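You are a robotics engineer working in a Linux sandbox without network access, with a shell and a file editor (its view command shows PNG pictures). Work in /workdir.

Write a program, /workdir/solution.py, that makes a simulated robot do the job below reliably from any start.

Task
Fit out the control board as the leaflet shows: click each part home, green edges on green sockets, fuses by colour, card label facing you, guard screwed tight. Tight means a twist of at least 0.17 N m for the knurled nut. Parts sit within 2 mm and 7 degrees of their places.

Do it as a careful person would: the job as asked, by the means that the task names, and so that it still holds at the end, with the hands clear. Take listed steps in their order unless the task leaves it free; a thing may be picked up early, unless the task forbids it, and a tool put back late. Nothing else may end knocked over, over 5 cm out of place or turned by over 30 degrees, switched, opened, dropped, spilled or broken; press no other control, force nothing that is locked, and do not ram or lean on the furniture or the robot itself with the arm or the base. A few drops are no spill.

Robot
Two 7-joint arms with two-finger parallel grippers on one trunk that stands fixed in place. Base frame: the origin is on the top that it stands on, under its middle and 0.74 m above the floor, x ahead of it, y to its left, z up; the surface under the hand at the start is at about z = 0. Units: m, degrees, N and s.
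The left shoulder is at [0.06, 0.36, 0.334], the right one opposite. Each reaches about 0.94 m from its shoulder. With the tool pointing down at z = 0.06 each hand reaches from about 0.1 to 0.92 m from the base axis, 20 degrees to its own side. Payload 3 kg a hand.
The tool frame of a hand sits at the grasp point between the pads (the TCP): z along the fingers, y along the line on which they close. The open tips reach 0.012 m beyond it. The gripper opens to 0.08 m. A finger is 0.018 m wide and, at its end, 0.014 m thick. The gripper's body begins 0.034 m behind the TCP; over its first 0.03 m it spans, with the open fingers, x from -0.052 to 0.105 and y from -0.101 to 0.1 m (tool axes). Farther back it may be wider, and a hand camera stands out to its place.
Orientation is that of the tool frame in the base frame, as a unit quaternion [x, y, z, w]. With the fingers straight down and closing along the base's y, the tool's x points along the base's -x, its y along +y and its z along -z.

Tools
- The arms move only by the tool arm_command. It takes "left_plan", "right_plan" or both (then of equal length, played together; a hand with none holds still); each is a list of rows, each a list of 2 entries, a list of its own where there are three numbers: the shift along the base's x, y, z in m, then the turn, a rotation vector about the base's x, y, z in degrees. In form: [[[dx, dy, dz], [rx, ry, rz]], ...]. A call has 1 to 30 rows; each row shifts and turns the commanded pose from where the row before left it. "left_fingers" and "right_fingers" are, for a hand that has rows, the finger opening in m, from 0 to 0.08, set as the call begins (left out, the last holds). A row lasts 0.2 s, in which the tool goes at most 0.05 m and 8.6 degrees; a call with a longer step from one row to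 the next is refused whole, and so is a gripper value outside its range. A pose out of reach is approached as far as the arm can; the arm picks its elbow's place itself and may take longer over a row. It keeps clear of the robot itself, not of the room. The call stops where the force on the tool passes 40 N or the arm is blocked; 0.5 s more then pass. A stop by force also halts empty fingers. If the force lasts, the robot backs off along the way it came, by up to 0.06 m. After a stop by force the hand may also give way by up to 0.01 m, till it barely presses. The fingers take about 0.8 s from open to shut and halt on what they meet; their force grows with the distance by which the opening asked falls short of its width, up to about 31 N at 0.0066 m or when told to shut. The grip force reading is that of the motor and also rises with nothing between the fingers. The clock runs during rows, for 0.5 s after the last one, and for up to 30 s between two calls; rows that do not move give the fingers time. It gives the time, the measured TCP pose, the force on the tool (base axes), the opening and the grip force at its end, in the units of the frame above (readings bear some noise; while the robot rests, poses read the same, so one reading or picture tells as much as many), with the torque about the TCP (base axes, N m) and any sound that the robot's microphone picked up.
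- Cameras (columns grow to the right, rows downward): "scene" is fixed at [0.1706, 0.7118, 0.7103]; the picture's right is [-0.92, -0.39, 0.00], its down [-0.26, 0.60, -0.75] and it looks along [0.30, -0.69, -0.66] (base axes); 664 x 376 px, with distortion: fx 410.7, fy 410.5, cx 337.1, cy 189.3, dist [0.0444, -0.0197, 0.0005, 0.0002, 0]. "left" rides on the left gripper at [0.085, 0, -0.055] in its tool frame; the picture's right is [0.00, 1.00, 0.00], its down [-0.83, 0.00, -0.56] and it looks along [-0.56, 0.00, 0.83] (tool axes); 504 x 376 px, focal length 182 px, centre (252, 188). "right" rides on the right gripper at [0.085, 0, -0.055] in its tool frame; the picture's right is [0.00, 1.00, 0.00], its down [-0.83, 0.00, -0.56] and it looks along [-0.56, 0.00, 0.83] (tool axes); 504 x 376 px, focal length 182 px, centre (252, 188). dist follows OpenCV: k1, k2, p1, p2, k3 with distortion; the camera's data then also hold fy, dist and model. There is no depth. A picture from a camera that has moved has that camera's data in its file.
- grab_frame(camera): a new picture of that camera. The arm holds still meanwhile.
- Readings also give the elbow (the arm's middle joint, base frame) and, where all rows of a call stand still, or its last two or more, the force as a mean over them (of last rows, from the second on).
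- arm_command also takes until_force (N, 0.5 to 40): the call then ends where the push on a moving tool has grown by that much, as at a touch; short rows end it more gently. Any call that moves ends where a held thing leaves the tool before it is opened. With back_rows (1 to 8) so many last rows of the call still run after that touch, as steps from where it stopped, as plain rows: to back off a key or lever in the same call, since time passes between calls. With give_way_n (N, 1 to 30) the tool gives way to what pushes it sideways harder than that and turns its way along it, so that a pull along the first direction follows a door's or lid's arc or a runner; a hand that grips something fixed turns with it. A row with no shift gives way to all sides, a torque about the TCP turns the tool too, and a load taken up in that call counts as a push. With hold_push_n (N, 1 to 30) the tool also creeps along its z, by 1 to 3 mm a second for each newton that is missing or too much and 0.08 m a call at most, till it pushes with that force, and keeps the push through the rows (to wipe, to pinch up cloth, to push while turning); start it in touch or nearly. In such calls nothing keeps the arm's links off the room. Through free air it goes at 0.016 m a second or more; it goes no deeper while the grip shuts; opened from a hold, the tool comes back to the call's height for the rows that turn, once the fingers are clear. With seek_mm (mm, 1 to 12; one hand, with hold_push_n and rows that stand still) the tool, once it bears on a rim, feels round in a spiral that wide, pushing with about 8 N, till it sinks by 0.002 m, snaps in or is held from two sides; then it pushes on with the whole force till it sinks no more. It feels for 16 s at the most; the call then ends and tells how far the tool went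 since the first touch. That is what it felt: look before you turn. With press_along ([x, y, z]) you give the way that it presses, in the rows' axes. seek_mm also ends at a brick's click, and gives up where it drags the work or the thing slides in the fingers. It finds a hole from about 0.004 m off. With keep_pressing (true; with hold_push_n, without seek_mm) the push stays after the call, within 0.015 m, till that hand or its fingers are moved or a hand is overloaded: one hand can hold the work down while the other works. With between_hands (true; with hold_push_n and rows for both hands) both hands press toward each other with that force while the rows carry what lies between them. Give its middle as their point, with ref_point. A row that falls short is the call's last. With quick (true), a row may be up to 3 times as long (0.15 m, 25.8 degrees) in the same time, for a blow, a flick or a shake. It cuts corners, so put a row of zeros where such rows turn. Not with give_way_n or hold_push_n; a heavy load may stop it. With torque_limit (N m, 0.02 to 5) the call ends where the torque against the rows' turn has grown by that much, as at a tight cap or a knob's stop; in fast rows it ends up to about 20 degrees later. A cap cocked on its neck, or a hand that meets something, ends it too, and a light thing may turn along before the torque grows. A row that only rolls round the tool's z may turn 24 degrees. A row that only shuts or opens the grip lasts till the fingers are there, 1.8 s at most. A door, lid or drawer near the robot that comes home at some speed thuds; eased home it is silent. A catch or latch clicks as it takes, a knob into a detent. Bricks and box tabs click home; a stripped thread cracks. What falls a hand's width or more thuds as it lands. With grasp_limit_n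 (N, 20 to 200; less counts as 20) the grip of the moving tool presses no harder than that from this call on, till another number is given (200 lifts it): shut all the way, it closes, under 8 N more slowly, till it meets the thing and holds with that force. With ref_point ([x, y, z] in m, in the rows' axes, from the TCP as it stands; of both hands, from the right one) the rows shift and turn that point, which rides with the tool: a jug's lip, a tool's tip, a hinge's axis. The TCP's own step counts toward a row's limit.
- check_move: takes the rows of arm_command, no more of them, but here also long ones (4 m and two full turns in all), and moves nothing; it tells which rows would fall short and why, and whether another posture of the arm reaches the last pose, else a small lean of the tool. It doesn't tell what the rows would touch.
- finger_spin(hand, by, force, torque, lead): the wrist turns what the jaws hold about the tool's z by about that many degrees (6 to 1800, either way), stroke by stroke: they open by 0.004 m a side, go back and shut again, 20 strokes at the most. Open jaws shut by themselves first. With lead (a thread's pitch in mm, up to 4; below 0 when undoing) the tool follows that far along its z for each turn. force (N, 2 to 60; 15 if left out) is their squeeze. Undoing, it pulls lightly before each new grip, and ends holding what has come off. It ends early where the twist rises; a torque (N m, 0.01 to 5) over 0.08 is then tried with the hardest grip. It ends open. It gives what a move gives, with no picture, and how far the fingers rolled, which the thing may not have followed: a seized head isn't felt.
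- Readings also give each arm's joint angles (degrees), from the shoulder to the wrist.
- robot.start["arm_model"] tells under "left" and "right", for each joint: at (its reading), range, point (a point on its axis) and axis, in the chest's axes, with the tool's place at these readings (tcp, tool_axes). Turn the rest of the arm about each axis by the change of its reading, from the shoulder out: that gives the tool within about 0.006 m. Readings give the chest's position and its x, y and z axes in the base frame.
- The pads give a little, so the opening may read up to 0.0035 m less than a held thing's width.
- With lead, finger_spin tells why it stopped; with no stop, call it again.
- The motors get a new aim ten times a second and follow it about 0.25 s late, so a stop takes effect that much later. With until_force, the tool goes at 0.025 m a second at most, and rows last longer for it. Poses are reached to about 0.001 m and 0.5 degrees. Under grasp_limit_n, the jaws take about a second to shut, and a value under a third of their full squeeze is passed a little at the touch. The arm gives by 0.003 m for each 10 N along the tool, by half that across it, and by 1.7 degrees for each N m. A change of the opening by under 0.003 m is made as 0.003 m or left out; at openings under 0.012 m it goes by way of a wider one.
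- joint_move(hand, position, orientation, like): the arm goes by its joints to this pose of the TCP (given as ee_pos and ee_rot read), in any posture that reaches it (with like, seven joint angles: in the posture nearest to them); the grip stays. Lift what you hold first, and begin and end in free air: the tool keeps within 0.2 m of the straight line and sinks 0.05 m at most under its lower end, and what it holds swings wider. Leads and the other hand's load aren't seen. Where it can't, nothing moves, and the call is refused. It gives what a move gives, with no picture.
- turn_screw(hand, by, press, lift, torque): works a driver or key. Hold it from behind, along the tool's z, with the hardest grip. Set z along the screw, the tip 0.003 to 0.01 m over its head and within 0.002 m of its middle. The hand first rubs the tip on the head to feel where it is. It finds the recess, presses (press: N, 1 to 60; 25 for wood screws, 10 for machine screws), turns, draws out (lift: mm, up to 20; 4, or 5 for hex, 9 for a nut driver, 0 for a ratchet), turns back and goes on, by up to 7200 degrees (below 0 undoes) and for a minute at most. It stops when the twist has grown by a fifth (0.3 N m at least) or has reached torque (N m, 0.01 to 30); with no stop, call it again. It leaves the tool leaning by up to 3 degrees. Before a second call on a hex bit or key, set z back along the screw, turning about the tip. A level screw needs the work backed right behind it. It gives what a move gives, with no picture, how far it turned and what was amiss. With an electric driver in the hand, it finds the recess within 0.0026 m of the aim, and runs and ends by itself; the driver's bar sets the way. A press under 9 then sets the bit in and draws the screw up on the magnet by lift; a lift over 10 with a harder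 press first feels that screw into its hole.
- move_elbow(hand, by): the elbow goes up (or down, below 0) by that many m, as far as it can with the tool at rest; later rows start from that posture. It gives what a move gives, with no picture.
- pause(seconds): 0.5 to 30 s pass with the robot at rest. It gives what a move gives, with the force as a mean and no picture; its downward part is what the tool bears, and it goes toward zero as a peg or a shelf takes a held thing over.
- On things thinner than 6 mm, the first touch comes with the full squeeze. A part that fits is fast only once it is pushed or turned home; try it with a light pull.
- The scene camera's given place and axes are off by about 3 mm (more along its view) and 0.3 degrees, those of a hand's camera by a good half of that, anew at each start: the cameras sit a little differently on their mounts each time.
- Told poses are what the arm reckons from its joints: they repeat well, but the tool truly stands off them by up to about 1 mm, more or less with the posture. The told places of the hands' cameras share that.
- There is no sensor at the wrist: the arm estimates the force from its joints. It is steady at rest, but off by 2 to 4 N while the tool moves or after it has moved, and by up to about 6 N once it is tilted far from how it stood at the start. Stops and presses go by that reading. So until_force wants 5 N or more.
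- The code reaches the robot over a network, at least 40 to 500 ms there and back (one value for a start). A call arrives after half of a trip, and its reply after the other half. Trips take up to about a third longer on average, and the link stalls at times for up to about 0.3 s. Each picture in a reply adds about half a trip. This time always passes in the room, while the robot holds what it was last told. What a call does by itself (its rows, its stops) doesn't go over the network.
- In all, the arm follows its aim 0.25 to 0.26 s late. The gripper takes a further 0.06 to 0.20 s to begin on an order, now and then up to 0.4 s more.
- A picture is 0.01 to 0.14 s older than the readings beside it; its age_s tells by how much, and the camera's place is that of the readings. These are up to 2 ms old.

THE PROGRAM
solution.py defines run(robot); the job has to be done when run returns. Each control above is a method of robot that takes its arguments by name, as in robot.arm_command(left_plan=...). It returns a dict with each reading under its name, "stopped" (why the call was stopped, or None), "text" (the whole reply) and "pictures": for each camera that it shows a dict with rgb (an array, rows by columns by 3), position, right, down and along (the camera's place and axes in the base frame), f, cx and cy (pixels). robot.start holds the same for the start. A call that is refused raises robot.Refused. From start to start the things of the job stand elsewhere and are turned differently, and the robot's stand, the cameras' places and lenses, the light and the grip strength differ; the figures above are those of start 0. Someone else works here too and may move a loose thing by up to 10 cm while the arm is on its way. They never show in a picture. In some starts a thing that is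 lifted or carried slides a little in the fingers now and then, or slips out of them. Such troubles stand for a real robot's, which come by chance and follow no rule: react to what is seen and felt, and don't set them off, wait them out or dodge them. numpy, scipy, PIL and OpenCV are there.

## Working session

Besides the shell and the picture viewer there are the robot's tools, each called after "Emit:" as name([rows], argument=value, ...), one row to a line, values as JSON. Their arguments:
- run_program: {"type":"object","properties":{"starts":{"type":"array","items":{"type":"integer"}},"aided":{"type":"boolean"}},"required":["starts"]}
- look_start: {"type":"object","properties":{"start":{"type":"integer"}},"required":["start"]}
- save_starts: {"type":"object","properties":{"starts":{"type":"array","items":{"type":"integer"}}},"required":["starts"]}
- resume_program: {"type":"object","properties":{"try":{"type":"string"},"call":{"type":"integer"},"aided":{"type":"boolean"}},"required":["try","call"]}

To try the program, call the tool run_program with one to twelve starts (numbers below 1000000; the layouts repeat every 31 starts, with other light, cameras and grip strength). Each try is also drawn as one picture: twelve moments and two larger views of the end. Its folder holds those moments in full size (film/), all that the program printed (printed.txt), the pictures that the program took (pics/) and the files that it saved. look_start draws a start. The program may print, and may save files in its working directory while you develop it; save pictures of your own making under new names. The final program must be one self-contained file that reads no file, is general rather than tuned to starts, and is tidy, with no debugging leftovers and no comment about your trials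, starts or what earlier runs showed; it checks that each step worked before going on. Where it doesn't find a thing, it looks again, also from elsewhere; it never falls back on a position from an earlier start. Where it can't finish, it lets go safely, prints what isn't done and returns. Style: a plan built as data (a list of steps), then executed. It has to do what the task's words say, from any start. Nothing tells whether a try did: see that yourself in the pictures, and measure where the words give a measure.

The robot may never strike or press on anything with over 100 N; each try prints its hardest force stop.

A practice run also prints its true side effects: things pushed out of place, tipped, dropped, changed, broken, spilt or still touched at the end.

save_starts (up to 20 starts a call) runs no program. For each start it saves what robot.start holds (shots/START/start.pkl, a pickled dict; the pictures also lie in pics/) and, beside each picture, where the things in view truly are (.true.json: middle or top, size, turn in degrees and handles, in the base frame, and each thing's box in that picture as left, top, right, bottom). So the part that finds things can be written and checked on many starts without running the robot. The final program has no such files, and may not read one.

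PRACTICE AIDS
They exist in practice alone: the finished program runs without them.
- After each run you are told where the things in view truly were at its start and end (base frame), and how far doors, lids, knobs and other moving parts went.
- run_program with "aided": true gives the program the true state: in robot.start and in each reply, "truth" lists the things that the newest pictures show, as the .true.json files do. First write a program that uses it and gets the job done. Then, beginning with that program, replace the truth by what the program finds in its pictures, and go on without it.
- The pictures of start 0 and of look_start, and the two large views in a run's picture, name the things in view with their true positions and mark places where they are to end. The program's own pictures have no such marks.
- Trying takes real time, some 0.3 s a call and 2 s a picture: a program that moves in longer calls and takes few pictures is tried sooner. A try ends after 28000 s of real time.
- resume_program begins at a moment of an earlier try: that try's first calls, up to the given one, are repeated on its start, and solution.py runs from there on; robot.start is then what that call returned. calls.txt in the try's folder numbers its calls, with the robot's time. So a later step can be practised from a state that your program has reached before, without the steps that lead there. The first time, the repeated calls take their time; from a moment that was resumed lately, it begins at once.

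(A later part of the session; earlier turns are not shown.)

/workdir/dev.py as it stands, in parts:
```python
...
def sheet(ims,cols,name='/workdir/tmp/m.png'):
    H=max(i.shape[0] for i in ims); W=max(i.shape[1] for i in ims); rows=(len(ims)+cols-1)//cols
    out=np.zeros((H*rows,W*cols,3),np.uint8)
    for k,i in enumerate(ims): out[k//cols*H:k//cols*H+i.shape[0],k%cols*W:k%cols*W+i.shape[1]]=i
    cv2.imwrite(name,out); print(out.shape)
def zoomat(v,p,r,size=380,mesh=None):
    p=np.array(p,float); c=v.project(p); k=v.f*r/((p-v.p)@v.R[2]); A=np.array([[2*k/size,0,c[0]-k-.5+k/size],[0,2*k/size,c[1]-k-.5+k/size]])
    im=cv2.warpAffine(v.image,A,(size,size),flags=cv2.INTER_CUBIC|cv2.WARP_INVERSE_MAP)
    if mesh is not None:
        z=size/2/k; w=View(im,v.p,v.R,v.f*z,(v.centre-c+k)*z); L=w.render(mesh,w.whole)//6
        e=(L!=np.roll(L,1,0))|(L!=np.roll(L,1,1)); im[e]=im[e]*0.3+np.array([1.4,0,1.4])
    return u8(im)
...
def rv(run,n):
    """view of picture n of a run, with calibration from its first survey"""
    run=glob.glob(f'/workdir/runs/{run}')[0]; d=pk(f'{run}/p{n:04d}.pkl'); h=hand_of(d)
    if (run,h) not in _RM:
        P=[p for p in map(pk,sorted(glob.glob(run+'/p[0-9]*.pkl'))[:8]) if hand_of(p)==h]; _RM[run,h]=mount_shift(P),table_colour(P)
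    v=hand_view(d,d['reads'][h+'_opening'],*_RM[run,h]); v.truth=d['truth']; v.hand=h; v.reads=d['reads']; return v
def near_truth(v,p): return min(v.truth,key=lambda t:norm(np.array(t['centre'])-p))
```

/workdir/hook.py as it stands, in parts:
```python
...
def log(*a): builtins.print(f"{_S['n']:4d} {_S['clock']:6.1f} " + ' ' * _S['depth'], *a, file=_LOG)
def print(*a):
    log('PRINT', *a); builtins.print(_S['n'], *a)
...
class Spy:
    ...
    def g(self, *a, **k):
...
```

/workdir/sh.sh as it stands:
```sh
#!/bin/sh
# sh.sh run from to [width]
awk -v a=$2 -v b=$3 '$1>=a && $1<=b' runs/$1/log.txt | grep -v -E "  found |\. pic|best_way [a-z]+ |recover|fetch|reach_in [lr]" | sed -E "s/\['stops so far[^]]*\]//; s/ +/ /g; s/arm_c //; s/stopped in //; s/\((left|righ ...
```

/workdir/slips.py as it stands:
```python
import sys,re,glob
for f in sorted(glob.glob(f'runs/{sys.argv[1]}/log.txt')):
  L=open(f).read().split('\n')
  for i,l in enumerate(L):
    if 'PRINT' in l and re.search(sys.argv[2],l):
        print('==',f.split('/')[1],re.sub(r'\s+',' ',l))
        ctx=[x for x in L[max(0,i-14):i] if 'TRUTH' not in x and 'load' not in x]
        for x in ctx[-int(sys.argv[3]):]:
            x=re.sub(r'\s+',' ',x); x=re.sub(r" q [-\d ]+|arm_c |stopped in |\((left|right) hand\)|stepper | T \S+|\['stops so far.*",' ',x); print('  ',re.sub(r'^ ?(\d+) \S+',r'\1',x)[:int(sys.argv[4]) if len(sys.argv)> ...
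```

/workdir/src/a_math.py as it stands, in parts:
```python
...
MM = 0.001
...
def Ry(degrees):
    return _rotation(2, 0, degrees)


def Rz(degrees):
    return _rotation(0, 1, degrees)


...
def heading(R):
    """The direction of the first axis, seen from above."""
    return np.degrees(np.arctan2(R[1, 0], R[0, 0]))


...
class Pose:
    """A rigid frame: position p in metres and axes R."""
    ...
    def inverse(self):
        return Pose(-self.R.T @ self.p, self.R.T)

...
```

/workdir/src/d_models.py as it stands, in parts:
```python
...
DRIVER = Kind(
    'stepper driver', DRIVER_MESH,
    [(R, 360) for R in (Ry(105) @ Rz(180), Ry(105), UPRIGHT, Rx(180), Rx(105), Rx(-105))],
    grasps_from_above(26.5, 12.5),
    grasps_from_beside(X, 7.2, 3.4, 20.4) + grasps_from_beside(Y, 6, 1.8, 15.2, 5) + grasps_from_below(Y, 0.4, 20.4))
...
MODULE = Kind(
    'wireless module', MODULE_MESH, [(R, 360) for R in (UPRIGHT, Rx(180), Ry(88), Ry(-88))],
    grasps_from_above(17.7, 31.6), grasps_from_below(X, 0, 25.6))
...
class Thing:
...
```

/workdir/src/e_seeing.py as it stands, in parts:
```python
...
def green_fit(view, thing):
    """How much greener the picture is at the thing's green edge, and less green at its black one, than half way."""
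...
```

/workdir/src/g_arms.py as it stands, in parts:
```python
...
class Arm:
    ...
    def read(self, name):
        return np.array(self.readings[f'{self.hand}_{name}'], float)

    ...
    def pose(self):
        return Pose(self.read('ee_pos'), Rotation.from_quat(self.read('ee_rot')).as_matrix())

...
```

```bash
cd /workdir && grep -E "found (rack|memory)" runs/027_start78/log.txt | cut -c1-110; ls runs/027_start78/ | grep -v "^p0\|^p1" ; cat > tmp/b1.py <<'E'
from dev import *
run='027_start78'
ims=[]
for n,p in ((806,(0.154,-0.265,0.02)),(823,(0.28,-0.14,0.01))):
    v=rv(run,n); ims.append(zoomat(v,p,0.08,500)); print([(t['name'],t['centre'],t.get('yaw'),t.get('tilt')) for t in v.truth if 'card' in t['name'] or 'rack' in t['name']])
sheet(ims,2)
E
./py tmp/b1.py
```

```text
  22   29.0     found rack[176.4 -220.2 9.4]h64 up[0. 0. 1.] s0.37
  22   29.0     found memory card[154.9 -265.1 21.5]h-115 up[0. 0. 1.] s0.82
 340  534.1     found rack[176.2 -220.8 8.4]h64 up[0. 0. 1.] s0.52
 340  534.1     found memory card[154.4 -265.1 20.7]h-116 up[0. 0. 1.] s0.79
 439  715.3     found rack[175.9 -221.1 8.4]h64 up[0. 0. 1.] s0.52
 439  715.3     found memory card[154.5 -265.4 20.7]h-117 up[0. 0. 1.] s0.73
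 491  811.2     found rack[176.0 -221.0 8.2]h64 up[0. 0. 1.] s0.53
 491  811.2     found memory card[154.4 -265.3 20.8]h-117 up[0. 0. 1.] s0.73
 543  909.3     found rack[176.5 -220.6 8.6]h64 up[0. 0. 1.] s0.54
 543  909.3     found memory card[154.4 -265.3 20.7]h-116 up[0. 0. 1.] s0.75
 595 1011.4     found rack[176.2 -221.0 8.5]h64 up[0. 0. 1.] s0.54
 595 1011.4     found memory card[154.5 -265.6 21.0]h-117 up[0. 0. 1.] s0.74
 748 1298.4     found rack[176.2 -220.6 8.3]h63 up[0. 0. 1.] s0.52
 748 1298.4     found memory card[154.6 -265.3 20.5]h-117 up[0. 0. 1.] s0.59
 800 1402.0     found rack[176.3 -220.4 8.4]h63 up[0. 0. 1.] s0.54
 800 1402.0     found memory card[153.6 -264.6 20.6]h-117 up[0. 0. 1.] s0.74
 865 1524.0     found rack[293.5 -186.2 9.0]h108 up[0. 0. 1.] s0.55
 865 1524.0     found memory card[277.6 -139.0 20.8]h109 up[0. 0. 1.] s0.77
calls.txt
film
film.png
log.txt
pics
printed.txt
solution.py
[('memory card', [0.154, -0.265, 0.021], -117.0, 0), ('slot rack', [0.176, -0.221, 0.009], -117.0, 0)]
[('memory card', [0.278, -0.14, 0.021], 108.0, 2), ('slot rack', [0.294, -0.187, 0.009], 108.0, 0)]
(500, 1000, 3)
```

View /workdir/tmp/m.png

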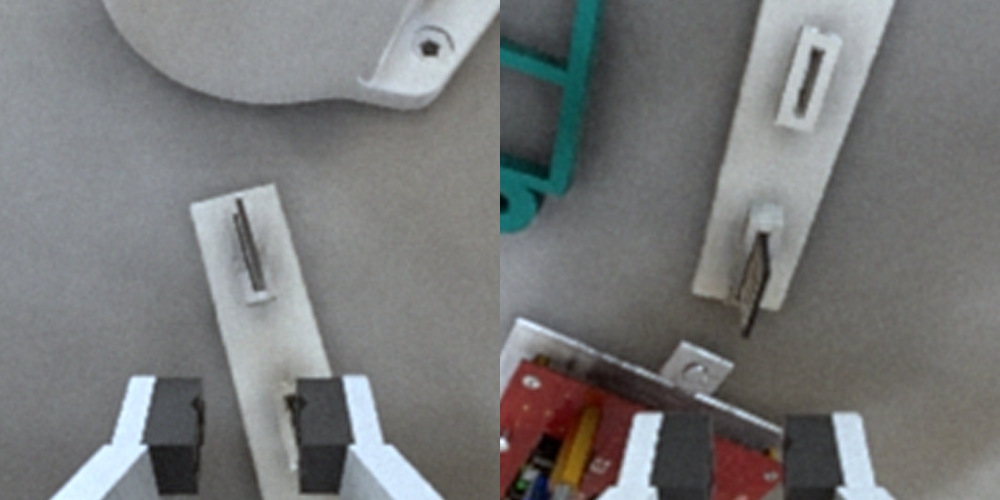

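```bash
cd /workdir && cat tmp/t6.py; ./sh.sh 027_start67 120 150 170 | grep -v -E "joint 0|^[0-9]+ travel|REFUSED" | head -30; ./sh.sh 027_start67 292 306 170 | grep -v -E "joint 0|^[0-9]+ travel|REFUSED"; ./sh.sh 027_start67 640 675 170 | grep -v -E "joint 0|^[0-9]+ travel|REFUSED"
```

```text
exec(open('/workdir/tmp/t5.py').read().split("if __name__")[0])
np.set_printoptions(precision=0)
def go(tb,st,hand,goal,then=(),opening=30,load=None,tag=''):
    other=st[OTHER[hand]]
    ob=placed(hand_blocks(0.03),tool_at(OTHER[hand],other))+[Block(Pose(b[:3]),np.array([0,0,0.05]),0.055) for b in arm_balls(OTHER[hand],other)]
    ch=easy_chain(hand,[goal,*then])
    if ch is None: return ' NOCHAIN'+tag
    balls=hand_balls(opening)
    if load: balls=np.vstack([balls,balls_in(load.blocks)])
    t=time.time(); w=route(hand,st[hand],ch[0],balls,tb.blocks()+TABLE_TOP+ob); t=time.time()-t
    if not w: st[hand]=ch[0]; return f' NOROUTE{tag}({t:.1f})'
    d=abs(np.diff(np.vstack([st[hand],w]),axis=0)).max(1).sum(); st[hand]=ch[0]; T.append((t,len(w),d))
    return f' {tag}{len(w)}/{d:.0f}' if len(w)>3 or t>3 else ''
for s in map(int,sys.argv[1:]):
    tb=load_table(s); pl=Planner(tb); T=[]; o=f'{s}:'
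    st={h:easy_chain(h,[rest_pose(h)])[0] for h in SIDES}
    for step in PLAN:
        for it in range(3):
            w=pl.best_way(step)
            if not w: o+=f' [{step.name} NONE]'; break
            h=w.hand; o+=f" {step.kind.name.split()[-1][:2]}{h[0].upper()}{'>' if w.meeting else '~' if w.aside else ''}{w.cost:.0f}"
            o+=go(tb,st,OTHER[h],rest_pose(OTHER[h]),tag='r')
            hover,*on=approach(w.thing.pose@w.grasp.pose)
            o+=go(tb,st,h,hover,on,round((w.grasp.width+SPARE)/MM),tag='t')
            tb.loose.remove(w.thing); st[h]=easy_chain(h,[hover,*on])[-1]
            load=Thing(step.kind,w.grasp.pose.inverse()); g=w.grasp
            if w.aside:
                tool=w.aside@g.pose; o+=go(tb,st,h,tool.backed(HOVER).raised(LIFT),[tool.raised(LIFT),tool],round(g.width/MM),load,'p'); tb.loose.append(Thing(step.kind,w.aside)); continue
            if w.meeting:
                o+=go(tb,st,h,w.meeting@g.pose,[(w.meeting@g.pose).backed(HOVER)],round(g.width/MM),load,'o')
                g=w.second; tool=w.meeting@g.pose; o+=go(tb,st,OTHER[h],tool.backed(0.045),[tool],round((g.width+SPARE)/MM),None,'m')
                st[OTHER[h]]=easy_chain(OTHER[h],[tool.backed(0.045),tool])[-1]; st[h]=easy_chain(h,[w.meeting@w.grasp.pose,(w.meeting@w.grasp.pose).backed(HOVER)])[-1]
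                o+=go(tb,st,h,rest_pose(h),tag='R'); h=OTHER[h]; load=Thing(step.kind,g.pose.inverse())
            e,seat=pl.seating(h,load.pose,g.width,step); home=tb.board.pose@seat@load.pose.inverse()
            o+=go(tb,st,h,home.raised(step.rim+0.02),[home],round(g.width/MM),load,'s')
            st[h]=easy_chain(h,[home.raised(0.05)])[0]
            break
        tb.seated.append(Thing(step.kind,tb.board.pose@step.seat))
    T=np.array(T); print(o,'| t max %.1f mean %.2f, legs %.1f, deg %.0f'%(T[:,0].max(),*T.mean(0)),flush=True)
126 look_again right driver[167.9 -58.9 7.6]h-133 up[ 0.97 0. -0.26] s0.64
127 look_again = driver[166.9 -57.8 7.3]h-134 up[ 0.97 0. -0.26] s0.69
127 TRUTH driver [0.166, -0.058, 0.008] -134.0 105 err [0.9 0.2 -0.7]
128 . r 3 -> [173.2 -52.3 37.4]y47 l-11,10 F [0.3, 0.0, 0.0] op 0.0328 0.0 
129 . r 14 force=6 -> [168.1 -55.6 14.3]y46 l-11,11 F [-0.4, -2.0, -1.1] op 0.0328 0.0 row 14 : the force on the tool passed its limit at 40 N (the readings are from afte
130 . r 1 -> [168.1 -55.5 15.3]y46 l-11,10 F [0.3, -2.0, -0.2] op 0.0328 0.1 
130 reach_in = True
131 . r 1 fingers=0.0 -> [168.0 -55.6 15.2]y46 l-11,11 F [-0.3, -2.4, 0.6] op 0.02 43.3 
132 . r 9 -> [179.1 -44.7 90.5]y46 l-11,10 F [-0.5, -2.5, -0.7] op 0.02 43.0 
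132 take = True
132 put_down right [311.6 167.9 10.5]y137 l-52,-55
135 . r 5 -> [318.6 160.9 23.6]y137 l-10,-11 F [-0.2, 0.0, -1.5] op 0.02 43.0 
136 . r 7 force=6 -> [318.6 161.6 14.9]y137 l-10,-11 F [-1.4, -1.5, -0.4] op 0.02 43.1 row 7 : TOUCH
137 . r 1 fingers=0.0326 -> [318.7 161.6 14.8]y137 l-10,-11 F [-1.0, -1.6, -1.0] op 0.033 0.0 
138 . r 4 -> [307.4 171.5 72.4]y136 l-10,-11 F [-0.9, -1.0, -1.5] op 0.033 0.1 
138 best_way = Way(66 left driver[320.0 160.0 7.4]h-43 up[ 0.97 0. -0.26] s1.00 w20.4 meet [440.0 258.7 111.3]y90 l-135,0 aside None)
138 take left driver[320.0 160.0 7.4]h-43 up[ 0.97 0. -0.26] s1.00 .
141 . l 1 fingers=0.0324 -> [239.9 709.7 330.1]y60 l0,-0 F [1.3, -0.5, -0.7] op 0.032 0.0 
144 look_again left driver[320.0 160.0 7.4]h-43 up[ 0.97 0. -0.26] s1.00
145 PRINT driver Z: the driver is no longer where it was
147 survey .
148 . l 1 fingers=0.08 -> [240.4 710.5 329.9]y60 l-0,0 F [-0.2, -0.7, -1.8] op 0.08 0.0 
292 . r 2 -> [343.5 17.0 42.4]y90 l1,-0 F [-0.7, -6.2, 14.2] op 0.012 42.8 
293 . r 2 -> [343.3 17.1 41.6]y90 l0,-0 F [-6.4, -8.3, 19.4] op 0.012 43.1 ['heard: snap']
294 . r 1 -> [343.3 17.1 41.6]y90 l0,-0 F [-3.2, -4.2, 6.7] op 0.012 42.7 
294 press = True
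294 leave right driver Y
295 . r 1 fingers=0.0205 -> [343.3 17.1 41.5]y90 l0,-0 F [-1.3, -1.7, -1.8] op 0.02 0.0 
296 . r 4 -> [342.7 16.7 89.5]y90 l1,0 F [-1.3, -1.6, -0.8] op 0.02 0.1 
296 carry_out = True
296 carry_out driver X .
296 best_way = Way(569 right driver[51.4 81.1 7.6]h-121 up[ 0.97 0. -0.26] s0.68 w22.9 meet None aside [300.1 171.5 10.5]y89 l-75,1)
296 take right driver[51.4 81.1 7.6]h-121 up[ 0.97 0. -0.26] s0.68 .
297 . r 1 fingers=0.0349 -> [342.7 17.0 89.4]y90 l1,0 F [-1.1, -1.7, -0.9] op 0.035 0.0 
300 look_again right driver[51.4 81.1 7.6]h-121 up[ 0.97 0. -0.26] s0.68
301 look_again = driver[53.2 81.4 7.5]h-120 up[ 0.97 0. -0.26] s0.82
301 TRUTH driver [0.052, 0.081, 0.008] -120.0 105 err [1.2 0.4 -0.5]
302 . r 3 -> [69.9 98.7 30.1]y45 l-33,34 F [-1.1, -0.6, -0.5] op 0.035 0.0 
303 . r 14 force=6 -> [58.5 88.6 14.6]y45 l-33,34 F [-0.3, -1.0, 1.2] op 0.035 0.1 row 14 : TOUCH
304 . r 1 -> [58.8 88.7 15.8]y45 l-33,34 F [0.0, -1.1, 0.3] op 0.035 0.0 
304 reach_in = False
305 . r 3 -> [87.9 117.0 53.9]y44 l-34,34 F [-1.7, -3.0, 0.7] op 0.035 0.1 
305 PRINT driver X: the right hand did not get hold of the driver
641 take = False
641 best_way = Way(834 right memory card[153.1 -241.2 21.1]h-101 up[0. 0. 1.] s0.68 w2.1 meet None aside None)
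641 take right memory card[153.1 -241.2 21.1]h-101 up[0. 0. 1.] s0.68 .
645 look_again right memory card[153.1 -241.2 21.1]h-101 up[0. 0. 1.] s0.68
646 look_again = memory card[152.8 -243.1 21.1]h-100 up[0. 0. 1.] s0.55
646 TRUTH memory card [0.152, -0.241, 0.021] -100.0 0 err [0.8 -2.1 0.1]
647 . r 3 -> [154.0 -236.3 60.6]y-100 l-15,3 F [0.3, -0.2, 0.7] op 0.0138 0.0 
648 . r 13 force=6 -> [152.8 -241.2 36.4]y-100 l-15,3 F [-0.1, 0.1, 0.8] op 0.0138 0.1 
648 reach_in = True
649 . r 1 fingers=0.0 -> [152.9 -241.2 36.5]y-100 l-15,2 F [0.1, -0.4, 1.5] op 0.0013 43.4 
650 . r 8 -> [154.5 -225.5 111.5]y-100 l-15,2 F [-0.1, -0.4, -0.8] op 0.0013 42.4 
650 take = True
650 click_home right memory card
650 gauge right memory card
650 aim right memory card
652 . r 21 -> [286.5 -75.5 89.0]y21 l15,-5 F [0.4, -2.4, -0.6] op 0.0013 43.0 
654 . r 21 -> [265.7 4.0 96.1]y149 l15,12 F [0.8, -1.7, 0.5] op 0.0013 42.9 
657 inspect_load . .
657 load [0.4 -0.0 -0.9] sw0.2 s0.73
657 TRUTH memory card [0.286, -0.071, 0.064] -91.0 0 err [-0.4 -0.3 0.4]
657 aim = [285.8 -72.0 44.9]y-90 l-15,-0
657 lower right [285.7 -72.1 44.9]y-70 l-14,-5 memory card
658 . r 3 -> [285.3 -73.0 63.6]y-70 l-14,-5 F [-0.2, -2.2, 1.5] op 0.0013 43.3 
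659 . r 11 force=6 -> [285.0 -72.4 59.1]y-70 l-14,-5 F [-1.3, -0.9, -0.5] op 0.0013 43.1 row 5 : the force on the tool passed its limit at 40 N (the readings are from aft
660 . r 3 n=6 -> [285.1 -72.2 58.7]y-70 l-14,-5 F [-2.1, -3.2, 8.9] op 0.0013 43.3 
660 lower = 0.0138
660 gauge = [285.8 -71.9 45.0]y-90 l-15,-0
660 lower right [285.8 -71.9 45.0]y-90 l-15,-0 memory card
661 . r 2 -> [285.1 -72.5 62.7]y-70 l-14,-5 F [0.3, -1.0, -0.8] op 0.0013 43.3 
662 . r 3 -> [285.3 -71.3 63.0]y-90 l-15,0 F [0.2, -0.6, -1.3] op 0.0013 43.3 
663 . r 11 force=6 -> [285.4 -71.7 52.7]y-90 l-15,0 F [0.0, -1.2, -0.7] op 0.0013 43.0 row 7 : TOUCH
664 . r 3 n=6 -> [285.3 -71.6 50.3]y-90 l-15,0 F [-3.2, -0.5, 3.1] op 0.0013 43.1 
664 lower = 0.0053
664 press right [285.8 -71.9 45.0]y-90 l-15,-0
665 . r 2 -> [285.4 -71.5 49.8]y-90 l-15,0 F [-3.4, -1.1, 5.6] op 0.0013 43.4 
666 . r 2 -> [285.2 -71.5 47.4]y-90 l-15,0 F [-3.0, -0.7, 5.5] op 0.0013 42.9 
667 . r 2 -> [285.5 -71.4 45.6]y-90 l-15,0 F [-3.4, -0.2, 5.8] op 0.0013 43.2 ['heard: snap']
667 press = True
667 leave right memory card
668 . r 1 fingers=0.014 -> [285.4 -71.4 45.5]y-90 l-15,0 F [0.0, -0.8, -0.2] op 0.0143 0.0 
669 . r 4 -> [285.5 -72.3 93.9]y-90 l-15,0 F [0.2, -1.2, 0.8] op 0.0143 0.1 
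669 carry_out = True
669 carry_out guard .
669 best_way guard
669 best_way = Way(258 right guard[335.0 -412.2 3.6]h172 up[0. 0. 1.] s0.77 w37.6 meet None aside None)
669 take right guard[335.0 -412.2 3.6]h172 up[0. 0. 1.] s0.77 .
670 . r 1 fingers=0.0496 -> [285.5 -72.2 93.8]y-90 l-15,0 F [0.3, -1.2, 0.6] op 0.0493 0.0 
675 . r 12 -> [335.7 -412.6 73.2]y-8 l-0,-0 F [0.9, 0.3, 0.0] op 0.0493 0.2 
```

```bash
cd /workdir && cat > tmp/b1.py <<'E'
from dev import *
v=rv('027_start67',145); print([(t['name'],t['centre'],t.get('yaw'),t.get('tilt')) for t in v.truth if 'driver' in t['name']])
E
./py tmp/b1.py; python slips.py 'runs/027*' "slipped" 4 2>&1 | cut -c1-170 | head -70
```

```text
[('driver guard', [0.335, -0.412, 0.005], 172.0, 0), ('stepper driver', [0.2, 0.274, 0.008], -22.0, 105), ('stepper driver', [0.052, 0.081, 0.008], -120.0, 105), ('stepper driver', [0.343, -0.066, 0.029], -90.0, 0), ('stepper driver', [0.343, -0.038, 0.029], -90.0, 0), ('stepper driver', [0.409, 0.173, 0.008], -52.0, 105)]
```

```bash
cd /workdir && grep -h PRINT runs/027_start{64,67,78}/log.txt | cut -c1-110; grep -n -E "best_way = .*fuse" runs/02[3-7]*/log.txt | sed -E 's/ +/ /g; s/runs.//; s/.log.txt:[0-9]+://' | cut -c1-170 | grep -v "aside \[" | head -30
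```

```text
  85  154.8   PRINT driver E0: the stepper driver slipped out of the right hand
 409  693.9   PRINT blue fuse: the blue fuse slipped out of the left hand
 462  798.3   PRINT blue fuse: the blue fuse slipped out of the left hand
 565  975.5   PRINT yellow fuse: the yellow fuse slipped out of the left hand
 616 1077.9   PRINT yellow fuse: the yellow fuse slipped out of the left hand
 681 1199.0   PRINT yellow fuse: the yellow fuse slipped out of the left hand
 779 1363.0   PRINT wireless module: the wireless module slipped out of the right hand
1026 1806.3   PRINT left nut: the knurled nut slipped out of the right hand
 145  296.2   PRINT driver Z: the stepper driver is no longer where it was
 305  607.3   PRINT driver X: the right hand did not get hold of the stepper driver
 501  998.7   PRINT yellow fuse: the yellow fuse slipped out of the left hand
 297  474.7   PRINT blue fuse: the blue fuse slipped out of the left hand
 397  658.0   PRINT yellow fuse: the yellow fuse slipped out of the left hand
 450  757.7   PRINT yellow fuse: the yellow fuse slipped out of the left hand
 502  853.5   PRINT yellow fuse: the yellow fuse slipped out of the left hand
 554  953.5   PRINT yellow fuse: the yellow fuse slipped out of the left hand
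 707 1242.1   PRINT memory card: the right hand did not get hold of the memory card
 759 1345.4   PRINT memory card: the left hand did not get hold of the memory card
 823 1461.5   PRINT memory card: the memory card is no longer where it was
025_start31 264 500.3 best_way = Way(131 left blue fuse[355.3 -90.1 2.3]h-112 up[0. 1. 0.05] s0.81 w17.5 meet [439.9 -221.6 113.1]y-179 l-132,-1 aside None) cpu 1.4
025_start31 331 603.5 best_way = Way(151 left blue fuse[354.2 -91.1 1.9]h-111 up[0. 1. 0.05] s0.80 w17.5 meet [439.9 -221.6 113.1]y-179 l-132,-1 aside None) cpu 0.1
025_start31 390 742.9 best_way = Way(123 left yellow fuse[320.0 -200.0 2.2]h77 up[0. 1. 0.05] s1.00 w17.5 meet [439.9 -221.6 113.1]y-179 l-132,-1 aside None) cpu 0.0
025_start60 619 1198.2 best_way = Way(698 right blue fuse[150.2 -208.7 2.1]h-58 up[0. 1. 0.05] s0.86 w17.5 meet [439.9 221.6 113.1]y-1 l132,-1 aside None) cpu 0.7
025_start60 644 1249.3 best_way = Way(119 left blue fuse[440.0 -100.0 2.2]h-118 up[0. 1. 0.05] s1.00 w17.5 meet [439.9 -221.6 113.1]y-179 l-132,-1 aside None) cpu 0.0
027_start64 395 669.0 best_way = Way(122 left blue fuse[367.8 -258.8 2.2]h-117 up[0. 1. 0.05] s0.76 w17.5 meet [439.9 -221.6 113.1]y-179 l-132,-1 aside None) cpu 1.6
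027_start64 451 750.2 best_way = Way(103 left blue fuse[377.3 -264.4 3.0]h63 up[0. 1. 0.05] s0.80 w17.5 meet [439.9 -221.6 113.1]y-179 l-132,-1 aside None) cpu 0.1
027_start64 502 850.1 best_way = Way(103 left blue fuse[377.8 -267.4 2.9]h61 up[0. 1. 0.05] s0.82 w17.5 meet [439.9 -221.6 113.1]y-179 l-132,-1 aside None) cpu 0.1
027_start64 551 947.8 best_way = Way(222 left yellow fuse[322.9 -206.9 2.8]h126 up[0. 1. 0.05] s0.77 w17.5 meet [439.9 -221.6 113.1]y-179 l-132,-1 aside None) cpu 1.4
027_start64 606 1030.6 best_way = Way(236 left yellow fuse[320.1 -251.1 2.4]h62 up[0. 1. 0.05] s0.78 w17.5 meet [439.9 -221.6 113.1]y-179 l-132,-1 aside None) cpu 0.1
027_start64 672 1187.7 best_way = Way(123 left yellow fuse[340.0 -200.0 2.2]h-30 up[0. 1. 0.05] s1.00 w17.5 meet [439.9 -221.6 113.1]y-179 l-132,-1 aside None) cpu 0.0
027_start64 721 1251.7 best_way = Way(113 left yellow fuse[343.3 -203.8 2.6]h-33 up[0. 1. 0.05] s0.77 w17.5 meet [439.9 -221.6 113.1]y-179 l-132,-1 aside None) cpu 0.1
027_start67 427 866.1 best_way = Way(125 left blue fuse[400.0 -180.0 2.2]h71 up[0. 1. 0.05] s1.00 w17.5 meet [439.9 258.4 113.1]y-179 l-132,-1 aside None) cpu 0.0
027_start67 493 986.4 best_way = Way(128 left yellow fuse[320.0 -200.0 2.2]h-41 up[0. 1. 0.05] s1.00 w17.5 meet [439.9 258.4 113.1]y-179 l-132,-1 aside None) cpu 0.0
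027_start67 542 1062.0 best_way = Way(128 left yellow fuse[322.3 -201.5 2.0]h-40 up[0. 1. 0.05] s0.76 w17.5 meet [439.9 258.4 113.1]y-179 l-132,-1 aside None) cpu 0.1
027_start71 388 585.3 best_way = Way(150 left blue fuse[168.9 -141.4 2.3]h-17 up[0. 1. 0.05] s0.81 w17.5 meet [439.9 -221.6 113.1]y-179 l-132,-1 aside None) cpu 1.5
027_start71 441 660.9 best_way = Way(198 right yellow fuse[180.3 63.4 1.6]h-2 up[0. 1. 0.05] s0.82 w17.5 meet [439.9 221.6 113.1]y-1 l132,-1 aside None) cpu 1.7
027_start78 283 449.7 best_way = Way(115 left blue fuse[277.7 -208.4 2.8]h-134 up[0. 1. 0.05] s0.83 w17.5 meet [439.9 258.4 113.1]y-179 l-132,-1 aside None) cpu 1.5
027_start78 340 534.1 best_way = Way(125 left blue fuse[278.9 -207.5 2.3]h-134 up[0. 1. 0.05] s0.78 w17.5 meet [439.9 258.4 113.1]y-179 l-132,-1 aside None) cpu 0.1
027_start78 384 634.0 best_way = Way(254 left yellow fuse[274.7 -119.1 2.2]h-33 up[0. 1. 0.05] s0.68 w17.5 meet [439.9 258.4 113.1]y-179 l-132,-1 aside None) cpu 1.5
027_start78 439 715.3 best_way = Way(238 left yellow fuse[275.5 -120.0 2.5]h-33 up[0. 1. 0.05] s0.78 w17.5 meet [439.9 258.4 113.1]y-179 l-132,-1 aside None) cpu 0.1
027_start78 491 811.2 best_way = Way(245 left yellow fuse[275.9 -119.8 2.4]h-33 up[0. 1. 0.05] s0.71 w17.5 meet [439.9 258.4 113.1]y-179 l-132,-1 aside None) cpu 0.1
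027_start78 543 909.3 best_way = Way(237 left yellow fuse[275.4 -119.7 3.2]h-31 up[0. 1. 0.05] s0.76 w17.5 meet [439.9 258.4 113.1]y-179 l-132,-1 aside None) cpu 0.1
027_start78 595 1011.4 best_way = Way(250 left yellow fuse[274.9 -118.6 2.5]h-32 up[0. 1. 0.05] s0.73 w17.5 meet [439.9 258.4 113.1]y-179 l-132,-1 aside None) cpu 0.1
```

```bash
cd /workdir && ./sh.sh 027_start78 440 452 190 | grep -v -E "^[0-9]+ travel|REFUSED";  ./sh.sh 027_start64 330 372 190 | grep -v -E "^[0-9]+ travel|REFUSED|joint 0" | head -50
```

```text
440 . l 1 fingers=0.0295 -> [240.5 710.3 330.2]y60 l0,-0 F [-1.2, -1.5, 1.5] op 0.0293 0.1 
441 . l joint 0 -> [485.4 327.4 239.7]y-30 l-3,-0 F [-1.4, 0.6, 0.7] op 0.0293 0.1 
442 . l joint 0 -> [209.0 -46.8 144.6]y-117 l-3,7 F [-2.4, 0.7, 1.7] op 0.0293 0.0 
443 . l joint 0 -> [285.0 -104.8 72.9]y-122 l-7,5 F [-3.0, -0.4, 0.0] op 0.0293 0.0 
444 look_again left yellow fuse[275.5 -120.0 2.5]h-33 up[0. 1. 0.05] s0.78
445 look_again = yellow fuse[277.1 -120.2 2.6]h-33 up[0. 1. 0.05] s0.81
445 TRUTH fuse [0.276, -0.12, 0.002] -33.0 87 err [1.1 -0.2 0.6]
446 . l 3 -> [283.7 -111.1 38.1]y-123 l-7,4 F [-1.1, 0.0, 3.3] op 0.0293 0.0 
447 . l 14 force=6 -> [282.4 -111.5 13.3]y-123 l-7,4 F [-0.5, 0.1, 0.8] op 0.0293 0.1 row 14 : TOUCH
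448 . l 1 -> [282.3 -111.6 14.5]y-123 l-7,4 F [-0.8, 0.3, 0.2] op 0.0293 0.1 
448 reach_in = True
449 . l 1 fingers=0.0 -> [282.3 -111.6 14.4]y-123 l-7,4 F [-0.6, 0.2, 0.3] op 0.017 31.2 
450 . l 8 -> [281.9 -112.0 20.8]y-123 l-7,4 F [-2.4, -0.6, 0.9] op 0.0 22.9 row 2 : the held thing left the tool 
450 PRINT yellow fuse: the yellow fuse slipped out of the left hand
451 . l joint 0 -> [452.3 160.6 324.4]y-49 l3,-1 F [-2.2, -1.4, 0.4] op 0.0 22.3 
452 . l joint 0 -> [455.9 489.8 330.2]y6 l2,1 F [-1.8, -2.7, -1.2] op 0.0 22.3 
331 . check ["right hand would fall short: row 1, 2, 3, 4 (row 1: the arm would meet the robot's body; short by 0.013 m and 0.0 degrees; another posture of the arm reaches the last pose)"]
331 take = False
331 best_way = Way(544 right driver[149.4 214.3 8.3]h-139 up[ 0.97 0. -0.26] s0.84 w26.8 meet None aside [432.4 108.7 10.5]y131 l-57,-49)
331 take right driver[149.4 214.3 8.3]h-139 up[ 0.97 0. -0.26] s0.84 .
332 . r 1 fingers=0.0388 -> [193.9 237.1 55.3]y26 l-21,43 F [-0.3, 2.4, 1.7] op 0.0391 0.2 
334 look_again right driver[149.4 214.3 8.3]h-139 up[ 0.97 0. -0.26] s0.84
335 look_again = driver[148.7 213.4 8.1]h-139 up[ 0.97 0. -0.26] s0.84
335 TRUTH driver [0.149, 0.214, 0.008] -139.0 105 err [-0.3 -0.6 0.1]
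336 . r 3 -> [171.7 219.6 31.6]y11 l-10,47 F [-0.6, 3.5, 1.1] op 0.0391 0.1 
337 . r 14 force=6 -> [156.5 216.1 15.0]y11 l-9,47 F [0.7, 3.1, 1.8] op 0.0391 0.1 row 14 : TOUCH
338 . r 1 -> [156.6 216.1 15.1]y11 l-9,47 F [0.5, 3.1, 1.4] op 0.0391 0.0 
338 reach_in = True
339 . r 1 fingers=0.0 -> [156.5 216.1 16.2]y11 l-9,47 F [0.3, 2.5, 0.9] op 0.0212 43.3 
340 . r 9 -> [201.2 223.4 72.1]y11 l-9,47 F [-0.7, 3.6, 0.4] op 0.0212 43.3 
340 take = True
340 put_down right [432.4 108.7 10.5]y131 l-57,-49
344 . r 5 -> [437.6 105.5 24.2]y101 l-47,-9 F [0.6, -2.5, 1.0] op 0.0212 43.5 
345 . r 8 force=6 -> [437.6 104.9 15.0]y101 l-47,-9 F [1.1, -4.0, 1.1] op 0.0212 42.8 row 8 : TOUCH
346 . r 1 fingers=0.0388 -> [437.7 104.9 15.0]y101 l-47,-9 F [1.6, -4.7, 0.8] op 0.0391 0.1 
347 . r 4 -> [428.6 148.3 54.2]y101 l-47,-9 F [2.1, -4.1, 1.0] op 0.0391 0.1 
347 best_way = Way(62 left driver[440.0 100.0 7.4]h-49 up[ 0.97 0. -0.26] s1.00 w20.4 meet [440.0 258.7 111.3]y90 l-135,0 aside None)
347 take left driver[440.0 100.0 7.4]h-49 up[ 0.97 0. -0.26] s1.00 .
353 look_again left driver[440.0 100.0 7.4]h-49 up[ 0.97 0. -0.26] s1.00
354 look_again = driver[443.5 96.2 7.2]h-55 up[ 0.97 0. -0.26] s0.90
354 TRUTH driver [0.443, 0.096, 0.008] -55.0 105 err [0.5 0.2 -0.8]
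355 . l 3 -> [444.1 96.1 41.0]y-55 l13,9 F [0.3, 0.0, 0.6] op 0.0322 0.1 
356 . l 13 force=6 -> [440.5 100.5 16.4]y-55 l12,9 F [-1.7, 1.1, 0.0] op 0.0322 0.0 
356 reach_in = True
357 . l 1 fingers=0.0 -> [440.4 100.6 16.3]y-55 l12,9 F [-1.7, 1.1, 0.1] op 0.02 43.0 
358 . l 8 -> [450.1 88.1 90.9]y-55 l12,9 F [-0.9, 2.4, -0.9] op 0.02 43.6 
358 take = True
358 pass_on left Way(62 left driver[440.0 100.0 7.4]h-49 up[ 0.97 0. -0.26] s1.00 w20.4 meet [440.0 258.7 111.3]y90 l-135,0 aside None)
362 inspect_load .
362 load [0.6 -0.0 0.2] sw0.8 s0.49
362 TRUTH driver [0.441, 0.252, 0.119] 90.0 45 err [-0.3 -1.3 0.4]
363 . r 1 fingers=0.0245 -> [239.9 -710.4 330.3]y-60 l0,0 F [0.0, 0.2, -0.1] op 0.0242 0.2 
367 look_at_offer right left
368 look_at_offer = driver[439.9 251.6 119.0]h90 up[0.72 0.01 0.7 ] s0.48
368 TRUTH driver [0.441, 0.252, 0.119] 90.0 45 err [-1.1 -0.4 -0.0]
369 . r 3 -> [441.4 229.3 141.9]y-90 l46,0 F [-0.6, 4.0, 0.2] op 0.0242 0.1 
370 . r 9 force=6 -> [440.3 242.2 129.4]y-90 l46,0 F [0.9, 3.2, 0.1] op 0.0242 0.1 
371 . r 1 fingers=0.0 -> [439.8 242.1 129.5]y-90 l46,0 F [-1.4, 3.1, 0.6] op 0.012 43.0 
372 . l 1 fingers=0.0324 -> [439.7 261.2 118.9]y-90 l-45,-0 F [-0.1, 1.4, 0.8] op 0.032 0.1 
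```

```bash
cd /workdir && cat > tmp/b3.py <<'E'
import glob,re
for f in sorted(glob.glob('runs/0[12][0-9]_*/log.txt')):
    L=open(f).read().split('\n'); out=[]
    for i,l in enumerate(L):
        if re.search(r' take (left|right) \w+ fuse',l) and 'up[0. 0. 1.]' not in l:
            touch=None
            for j in range(i+1,min(i+40,len(L))):
                if 'take = False' in L[j] or 'PRINT' in L[j]: break
                m=re.search(r'-> \[\S+ \S+ (\S+)\]y\S+ l(\S+),(\S+) F.* op (\S+)',L[j])
                if m and 'force=6' in L[j]: touch=m[1]+('T' if 'changed' in L[j] else 'S' if 'limit' in L[j] else '-')
                if m and 'fingers=0.0 ' in L[j]:
                    lean=(float(m[2])**2+float(m[3])**2)**.5
                    k=next((k for k in range(j,len(L)) if 'PRINT' in L[k] or 'carry_out =' in L[k] or 'best_way' in L[k]),j)
                    out.append(f"l{lean:.0f} {touch}>{m[1]} op{float(m[4])*1e3:.1f} {'SLIP+%d'%(int(L[k].split()[0])-int(L[j].split()[0])) if 'slipped' in L[k] else 'ok' if 'PRINT' not in L[k] else 'other'}"); break
    if out: print(f[5:16],' | '.join(out))
E
python tmp/b3.py
```

```text
021_start2/ l9 13.9T>14.8 op16.8 ok | l9 13.7T>14.6 op16.8 ok
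021_start26 l9 13.3T>14.5 op16.6 ok | l15 14.5T>16.0 op11.8 other | l15 16.4T>19.1 op0.0 other | l0 15.4T>16.3 op17.8 ok | l8 13.3T>14.3 op16.6 ok
025_start31 l9 13.4T>14.4 op16.9 SLIP+1 | l8 13.4T>13.6 op16.9 ok | l15 14.2T>15.0 op17.9 ok | l8 13.2T>14.1 op16.9 ok
025_start60 l30 15.0T>16.0 op16.6 ok | l8 13.2T>14.1 op16.8 SLIP+3
027_start64 l8 13.3T>14.4 op16.8 SLIP+1 | l8 13.5T>14.3 op16.8 SLIP+1 | l8 13.3->14.0 op16.8 ok | l8 13.5T>14.6 op16.8 SLIP+2 | l8 13.4->14.4 op16.8 SLIP+1 | l16 14.1T>15.0 op20.0 ok | l8 13.3T>14.2 op16.8 SLIP+1 | l8 13.3T>14.3 op16.8 ok
027_start67 l0 12.3T>13.2 op17.7 ok | l8 13.5T>14.3 op16.8 ok | l0 15.5T>16.2 op17.7 ok | l8 13.4T>14.5 op16.8 SLIP+1 | l8 13.4T>14.5 op16.8 ok
027_start71 l8 13.4T>14.2 op16.9 ok | l8 13.0T>13.9 op16.9 ok
027_start78 l8 13.2T>14.3 op17.0 SLIP+1 | l8 13.2T>14.4 op17.0 ok | l9 13.4T>14.7 op17.0 SLIP+1 | l8 13.3T>14.4 op17.0 SLIP+1 | l8 13.4T>14.5 op17.0 SLIP+1 | l8 13.5T>14.4 op17.0 SLIP+1 | l8 13.5T>14.6 op17.0 ok
```

```bash
cd /workdir && cat > tmp/b4.py <<'E'
from dev import *
import re
for f in sorted(glob.glob('runs/02[1-7]_*/log.txt')):
    L=open(f).read().split('\n'); out=[]
    for i,l in enumerate(L):
        m=re.search(r' aim (left|right) (driver|wireless)',l)
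        if not m: continue
        j=next((j for j in range(i,min(i+30,len(L))) if 'inspect_load' in L[j]),None)
        if j is None or 'load [' not in L[j+1]: continue
        n=int(L[j].split()[0]); kind=DRIVER if m[2]=='driver' else MODULE
        try: v=rv(f.split('/')[1],n)
        except Exception as e: continue
        d=np.array(re.search(r'load \[(.*)\] sw(\S+)',L[j+1]).groups()[0].split(),float)*MM; sw=float(re.search(r' sw(\S+)',L[j+1])[1])
        ths=[Thing(kind,v.tool@Pose(g.pose.inverse().p+d,Ry(sw)@g.pose.inverse().R)) for g in kind.fitting]
        th=min(ths,key=lambda t:abs(heading(t.pose.R)+90)); tw=replace(th,pose=th.pose@Pose(R=Rz(180)))
        t=near_truth(v,th.middle) if v.truth else {}
        out.append(f"{m[2][0]}{green_fit(v,th)-green_fit(v,tw):.0f}{'' if abs(t.get('yaw',-90)+90)<20 else '!'}")
    if out: print(f[5:16],' '.join(out))
E
./py tmp/b4.py
```

```text
Traceback (most recent call last):
  File "/workdir/tmp/b4.py", line 13, in <module>
    d=np.array(re.search(r'load \[(.*)\] sw(\S+)',L[j+1]).groups()[0].split(),float)*MM; sw=float(re.search(r' sw(\S+)',L[j+1])[1])
               ^^^^^^^^^^^^^^^^^^^^^^^^^^^^^^^^^^^^^^^^^^^^^^^^^
AttributeError: 'NoneType' object has no attribute 'groups'
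```

```bash
cd /workdir && sed -i "s/if j is None or 'load \[' not in L\[j+1\]/if j is None or ' sw' not in L[j+1]/" tmp/b4.py && ./py tmp/b4.py
```

```text
025_start31 d45 d102 d37 d108 d109 w86
025_start33 d68 d77
025_start35 d116 d107 d110 d106
025_start36 d41 d98 d101
025_start40 d115 d72
025_start42 d58
025_start45 d41 d108 d108 d108 d103 d103 d103 d103 d107 d107
025_start47 d27 d100 d60 d100
025_start60 d-1 d9 d68 d94 d98 d95 d96
025_start61 d35 d55 d109 d112 d112 d112
027_start64 d43 d105 d53 d108 d100 w141
027_start67 d68 d62 d93 d93 d94 w83
027_start71 d96 d-70! d-64! d-60! d95 d105 d98 d100 w85
027_start78 d43 d89 d93 d44 d92 w104
```

```bash
cd /workdir && grep -h -o -E "heard: [^']*" runs/0*/log.txt | sort | uniq -c; for r in 027_start64 027_start78; do awk '/run_down/{f=1} f' runs/$r/log.txt | grep -E "limit=|arm_c [67]  ->|carry_out =" | sed -E 's/ +/ /g; s/ q( -?[0-9]+){7}//; s/stopped in //' | cut -d' ' -f2,6- | cut -c1-170 | awk '/carry_out/{exit} {print}' | tail -7; done
```

```text
      1 heard: pop
     99 heard: snap
      5 heard: thud
2054.8 11 limit=0.27 -> [343.6 74.5 71.5]y149 l-0,-0 F [0.5, -0.8, 0.9] T 0.12 op 0.0239 43.0 
2062.8 11 limit=0.27 -> [343.0 74.7 70.9]y-70 l0,-0 F [-0.4, -1.8, 0.2] T -0.03 op 0.0239 42.6 row 6 (left hand): the torque grew by the amount asked 
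2068.6 11 limit=0.27 -> [341.3 75.0 71.6]y2 l-0,0 F [-0.9, -0.8, 0.5] T 0.27 op 0.0239 43.2 row 3 (left hand): the torque grew by the amount asked 
2074.6 6 -> [342.7 74.5 69.9]y-105 l0,-0 F [2.8, 0.0, -0.7] T 0.15 op 0.0242 42.8 
2077.3 6 -> [342.1 74.8 69.7]y30 l-0,0 F [-0.4, -0.1, -1.0] T 0.03 op 0.037 0.1 
2081.2 6 -> [342.6 74.6 69.9]y-105 l-0,0 F [1.0, -0.2, 0.8] T 0.05 op 0.0242 42.6 
2083.6 cpu 64.2
2010.9 11 limit=0.27 -> [290.8 124.7 70.9]y15 l-1,-0 F [-4.0, -6.3, 3.9] T -0.02 op 0.0242 30.5 
2022.2 11 limit=0.27 -> [293.2 125.0 70.9]y17 l-0,0 F [0.2, 1.7, 1.7] T -0.14 op 0.024 31.4 row 11 (right hand): the torque grew by the amount asked 
2029.0 11 limit=0.27 -> [292.8 125.4 70.9]y-120 l0,0 F [0.2, 1.2, 1.4] T 0.08 op 0.0242 30.7 row 3 (right hand): the torque grew by the amount asked 
2034.9 6 -> [292.5 124.8 68.6]y120 l0,0 F [-4.1, -4.4, -0.5] T 0.01 op 0.0243 30.3 
2037.8 6 -> [293.1 125.5 69.3]y-105 l0,-0 F [-0.7, 1.2, 1.4] T -0.01 op 0.0363 0.1 
2041.8 6 -> [292.3 124.8 68.6]y119 l-0,0 F [-3.1, -2.3, -2.5] T 0.17 op 0.0243 31.2 
2044.5 cpu 10.2
```

```bash
cd /workdir && cat > tmp/b5.py <<'E'
import glob,re
for f in sorted(glob.glob('runs/0[012][0-9]_*/log.txt')):
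    L=open(f).read().split('\n'); out=[]; takes=sum('take = True' in l for l in L)
    for i,l in enumerate(L):
        if 'PRINT' in l and 'slipped' in l:
            j=next(j for j in range(i,0,-1) if '-> [' in L[j]); k=next(k for k in range(i,0,-1) if 'fingers=0.0 ' in L[k])
            m=re.search(r'\. (\w) (\w+).*-> \[(\S+) (\S+) (\S+)\]',L[j]); name=l.split('PRINT')[1].split(':')[0].split()
            dt=float(L[j].split()[1])-float(L[k].split()[1]); dn=int(L[j].split()[0])-int(L[k].split()[0])
            if 'fuse' in l and dn<=1: continue
            out.append(f"{l.split(' slipped')[0].split()[-1][:4]} +{dn}/{dt:.0f}s {m[2][:1]} z{float(m[5]):.0f}")
    if takes>2: print(f[5:16],takes,' | '.join(out))
E
python tmp/b5.py
```

```text
021_start2/ 22 
021_start26 15 
021_start29 4 
025_start31 15 
025_start33 8 
025_start35 9 driv +9/18s a z130
025_start36 6 driv +3/5s a z89
025_start40 3 
025_start42 7 
025_start45 10 driv +3/8s a z220 | driv +1/3s a z90
025_start47 6 driv +6/12s a z48
025_start60 12 driv +3/6s a z125 | driv +9/16s a z131 | fuse +3/5s a z104
025_start61 8 
027_start64 21 driv +4/7s j z118 | fuse +2/4s j z83 | modu +2/4s j z104 | nut +2/4s j z106
027_start67 18 
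027_start71 17 nut +16/26s a z99
027_start78 15 
```

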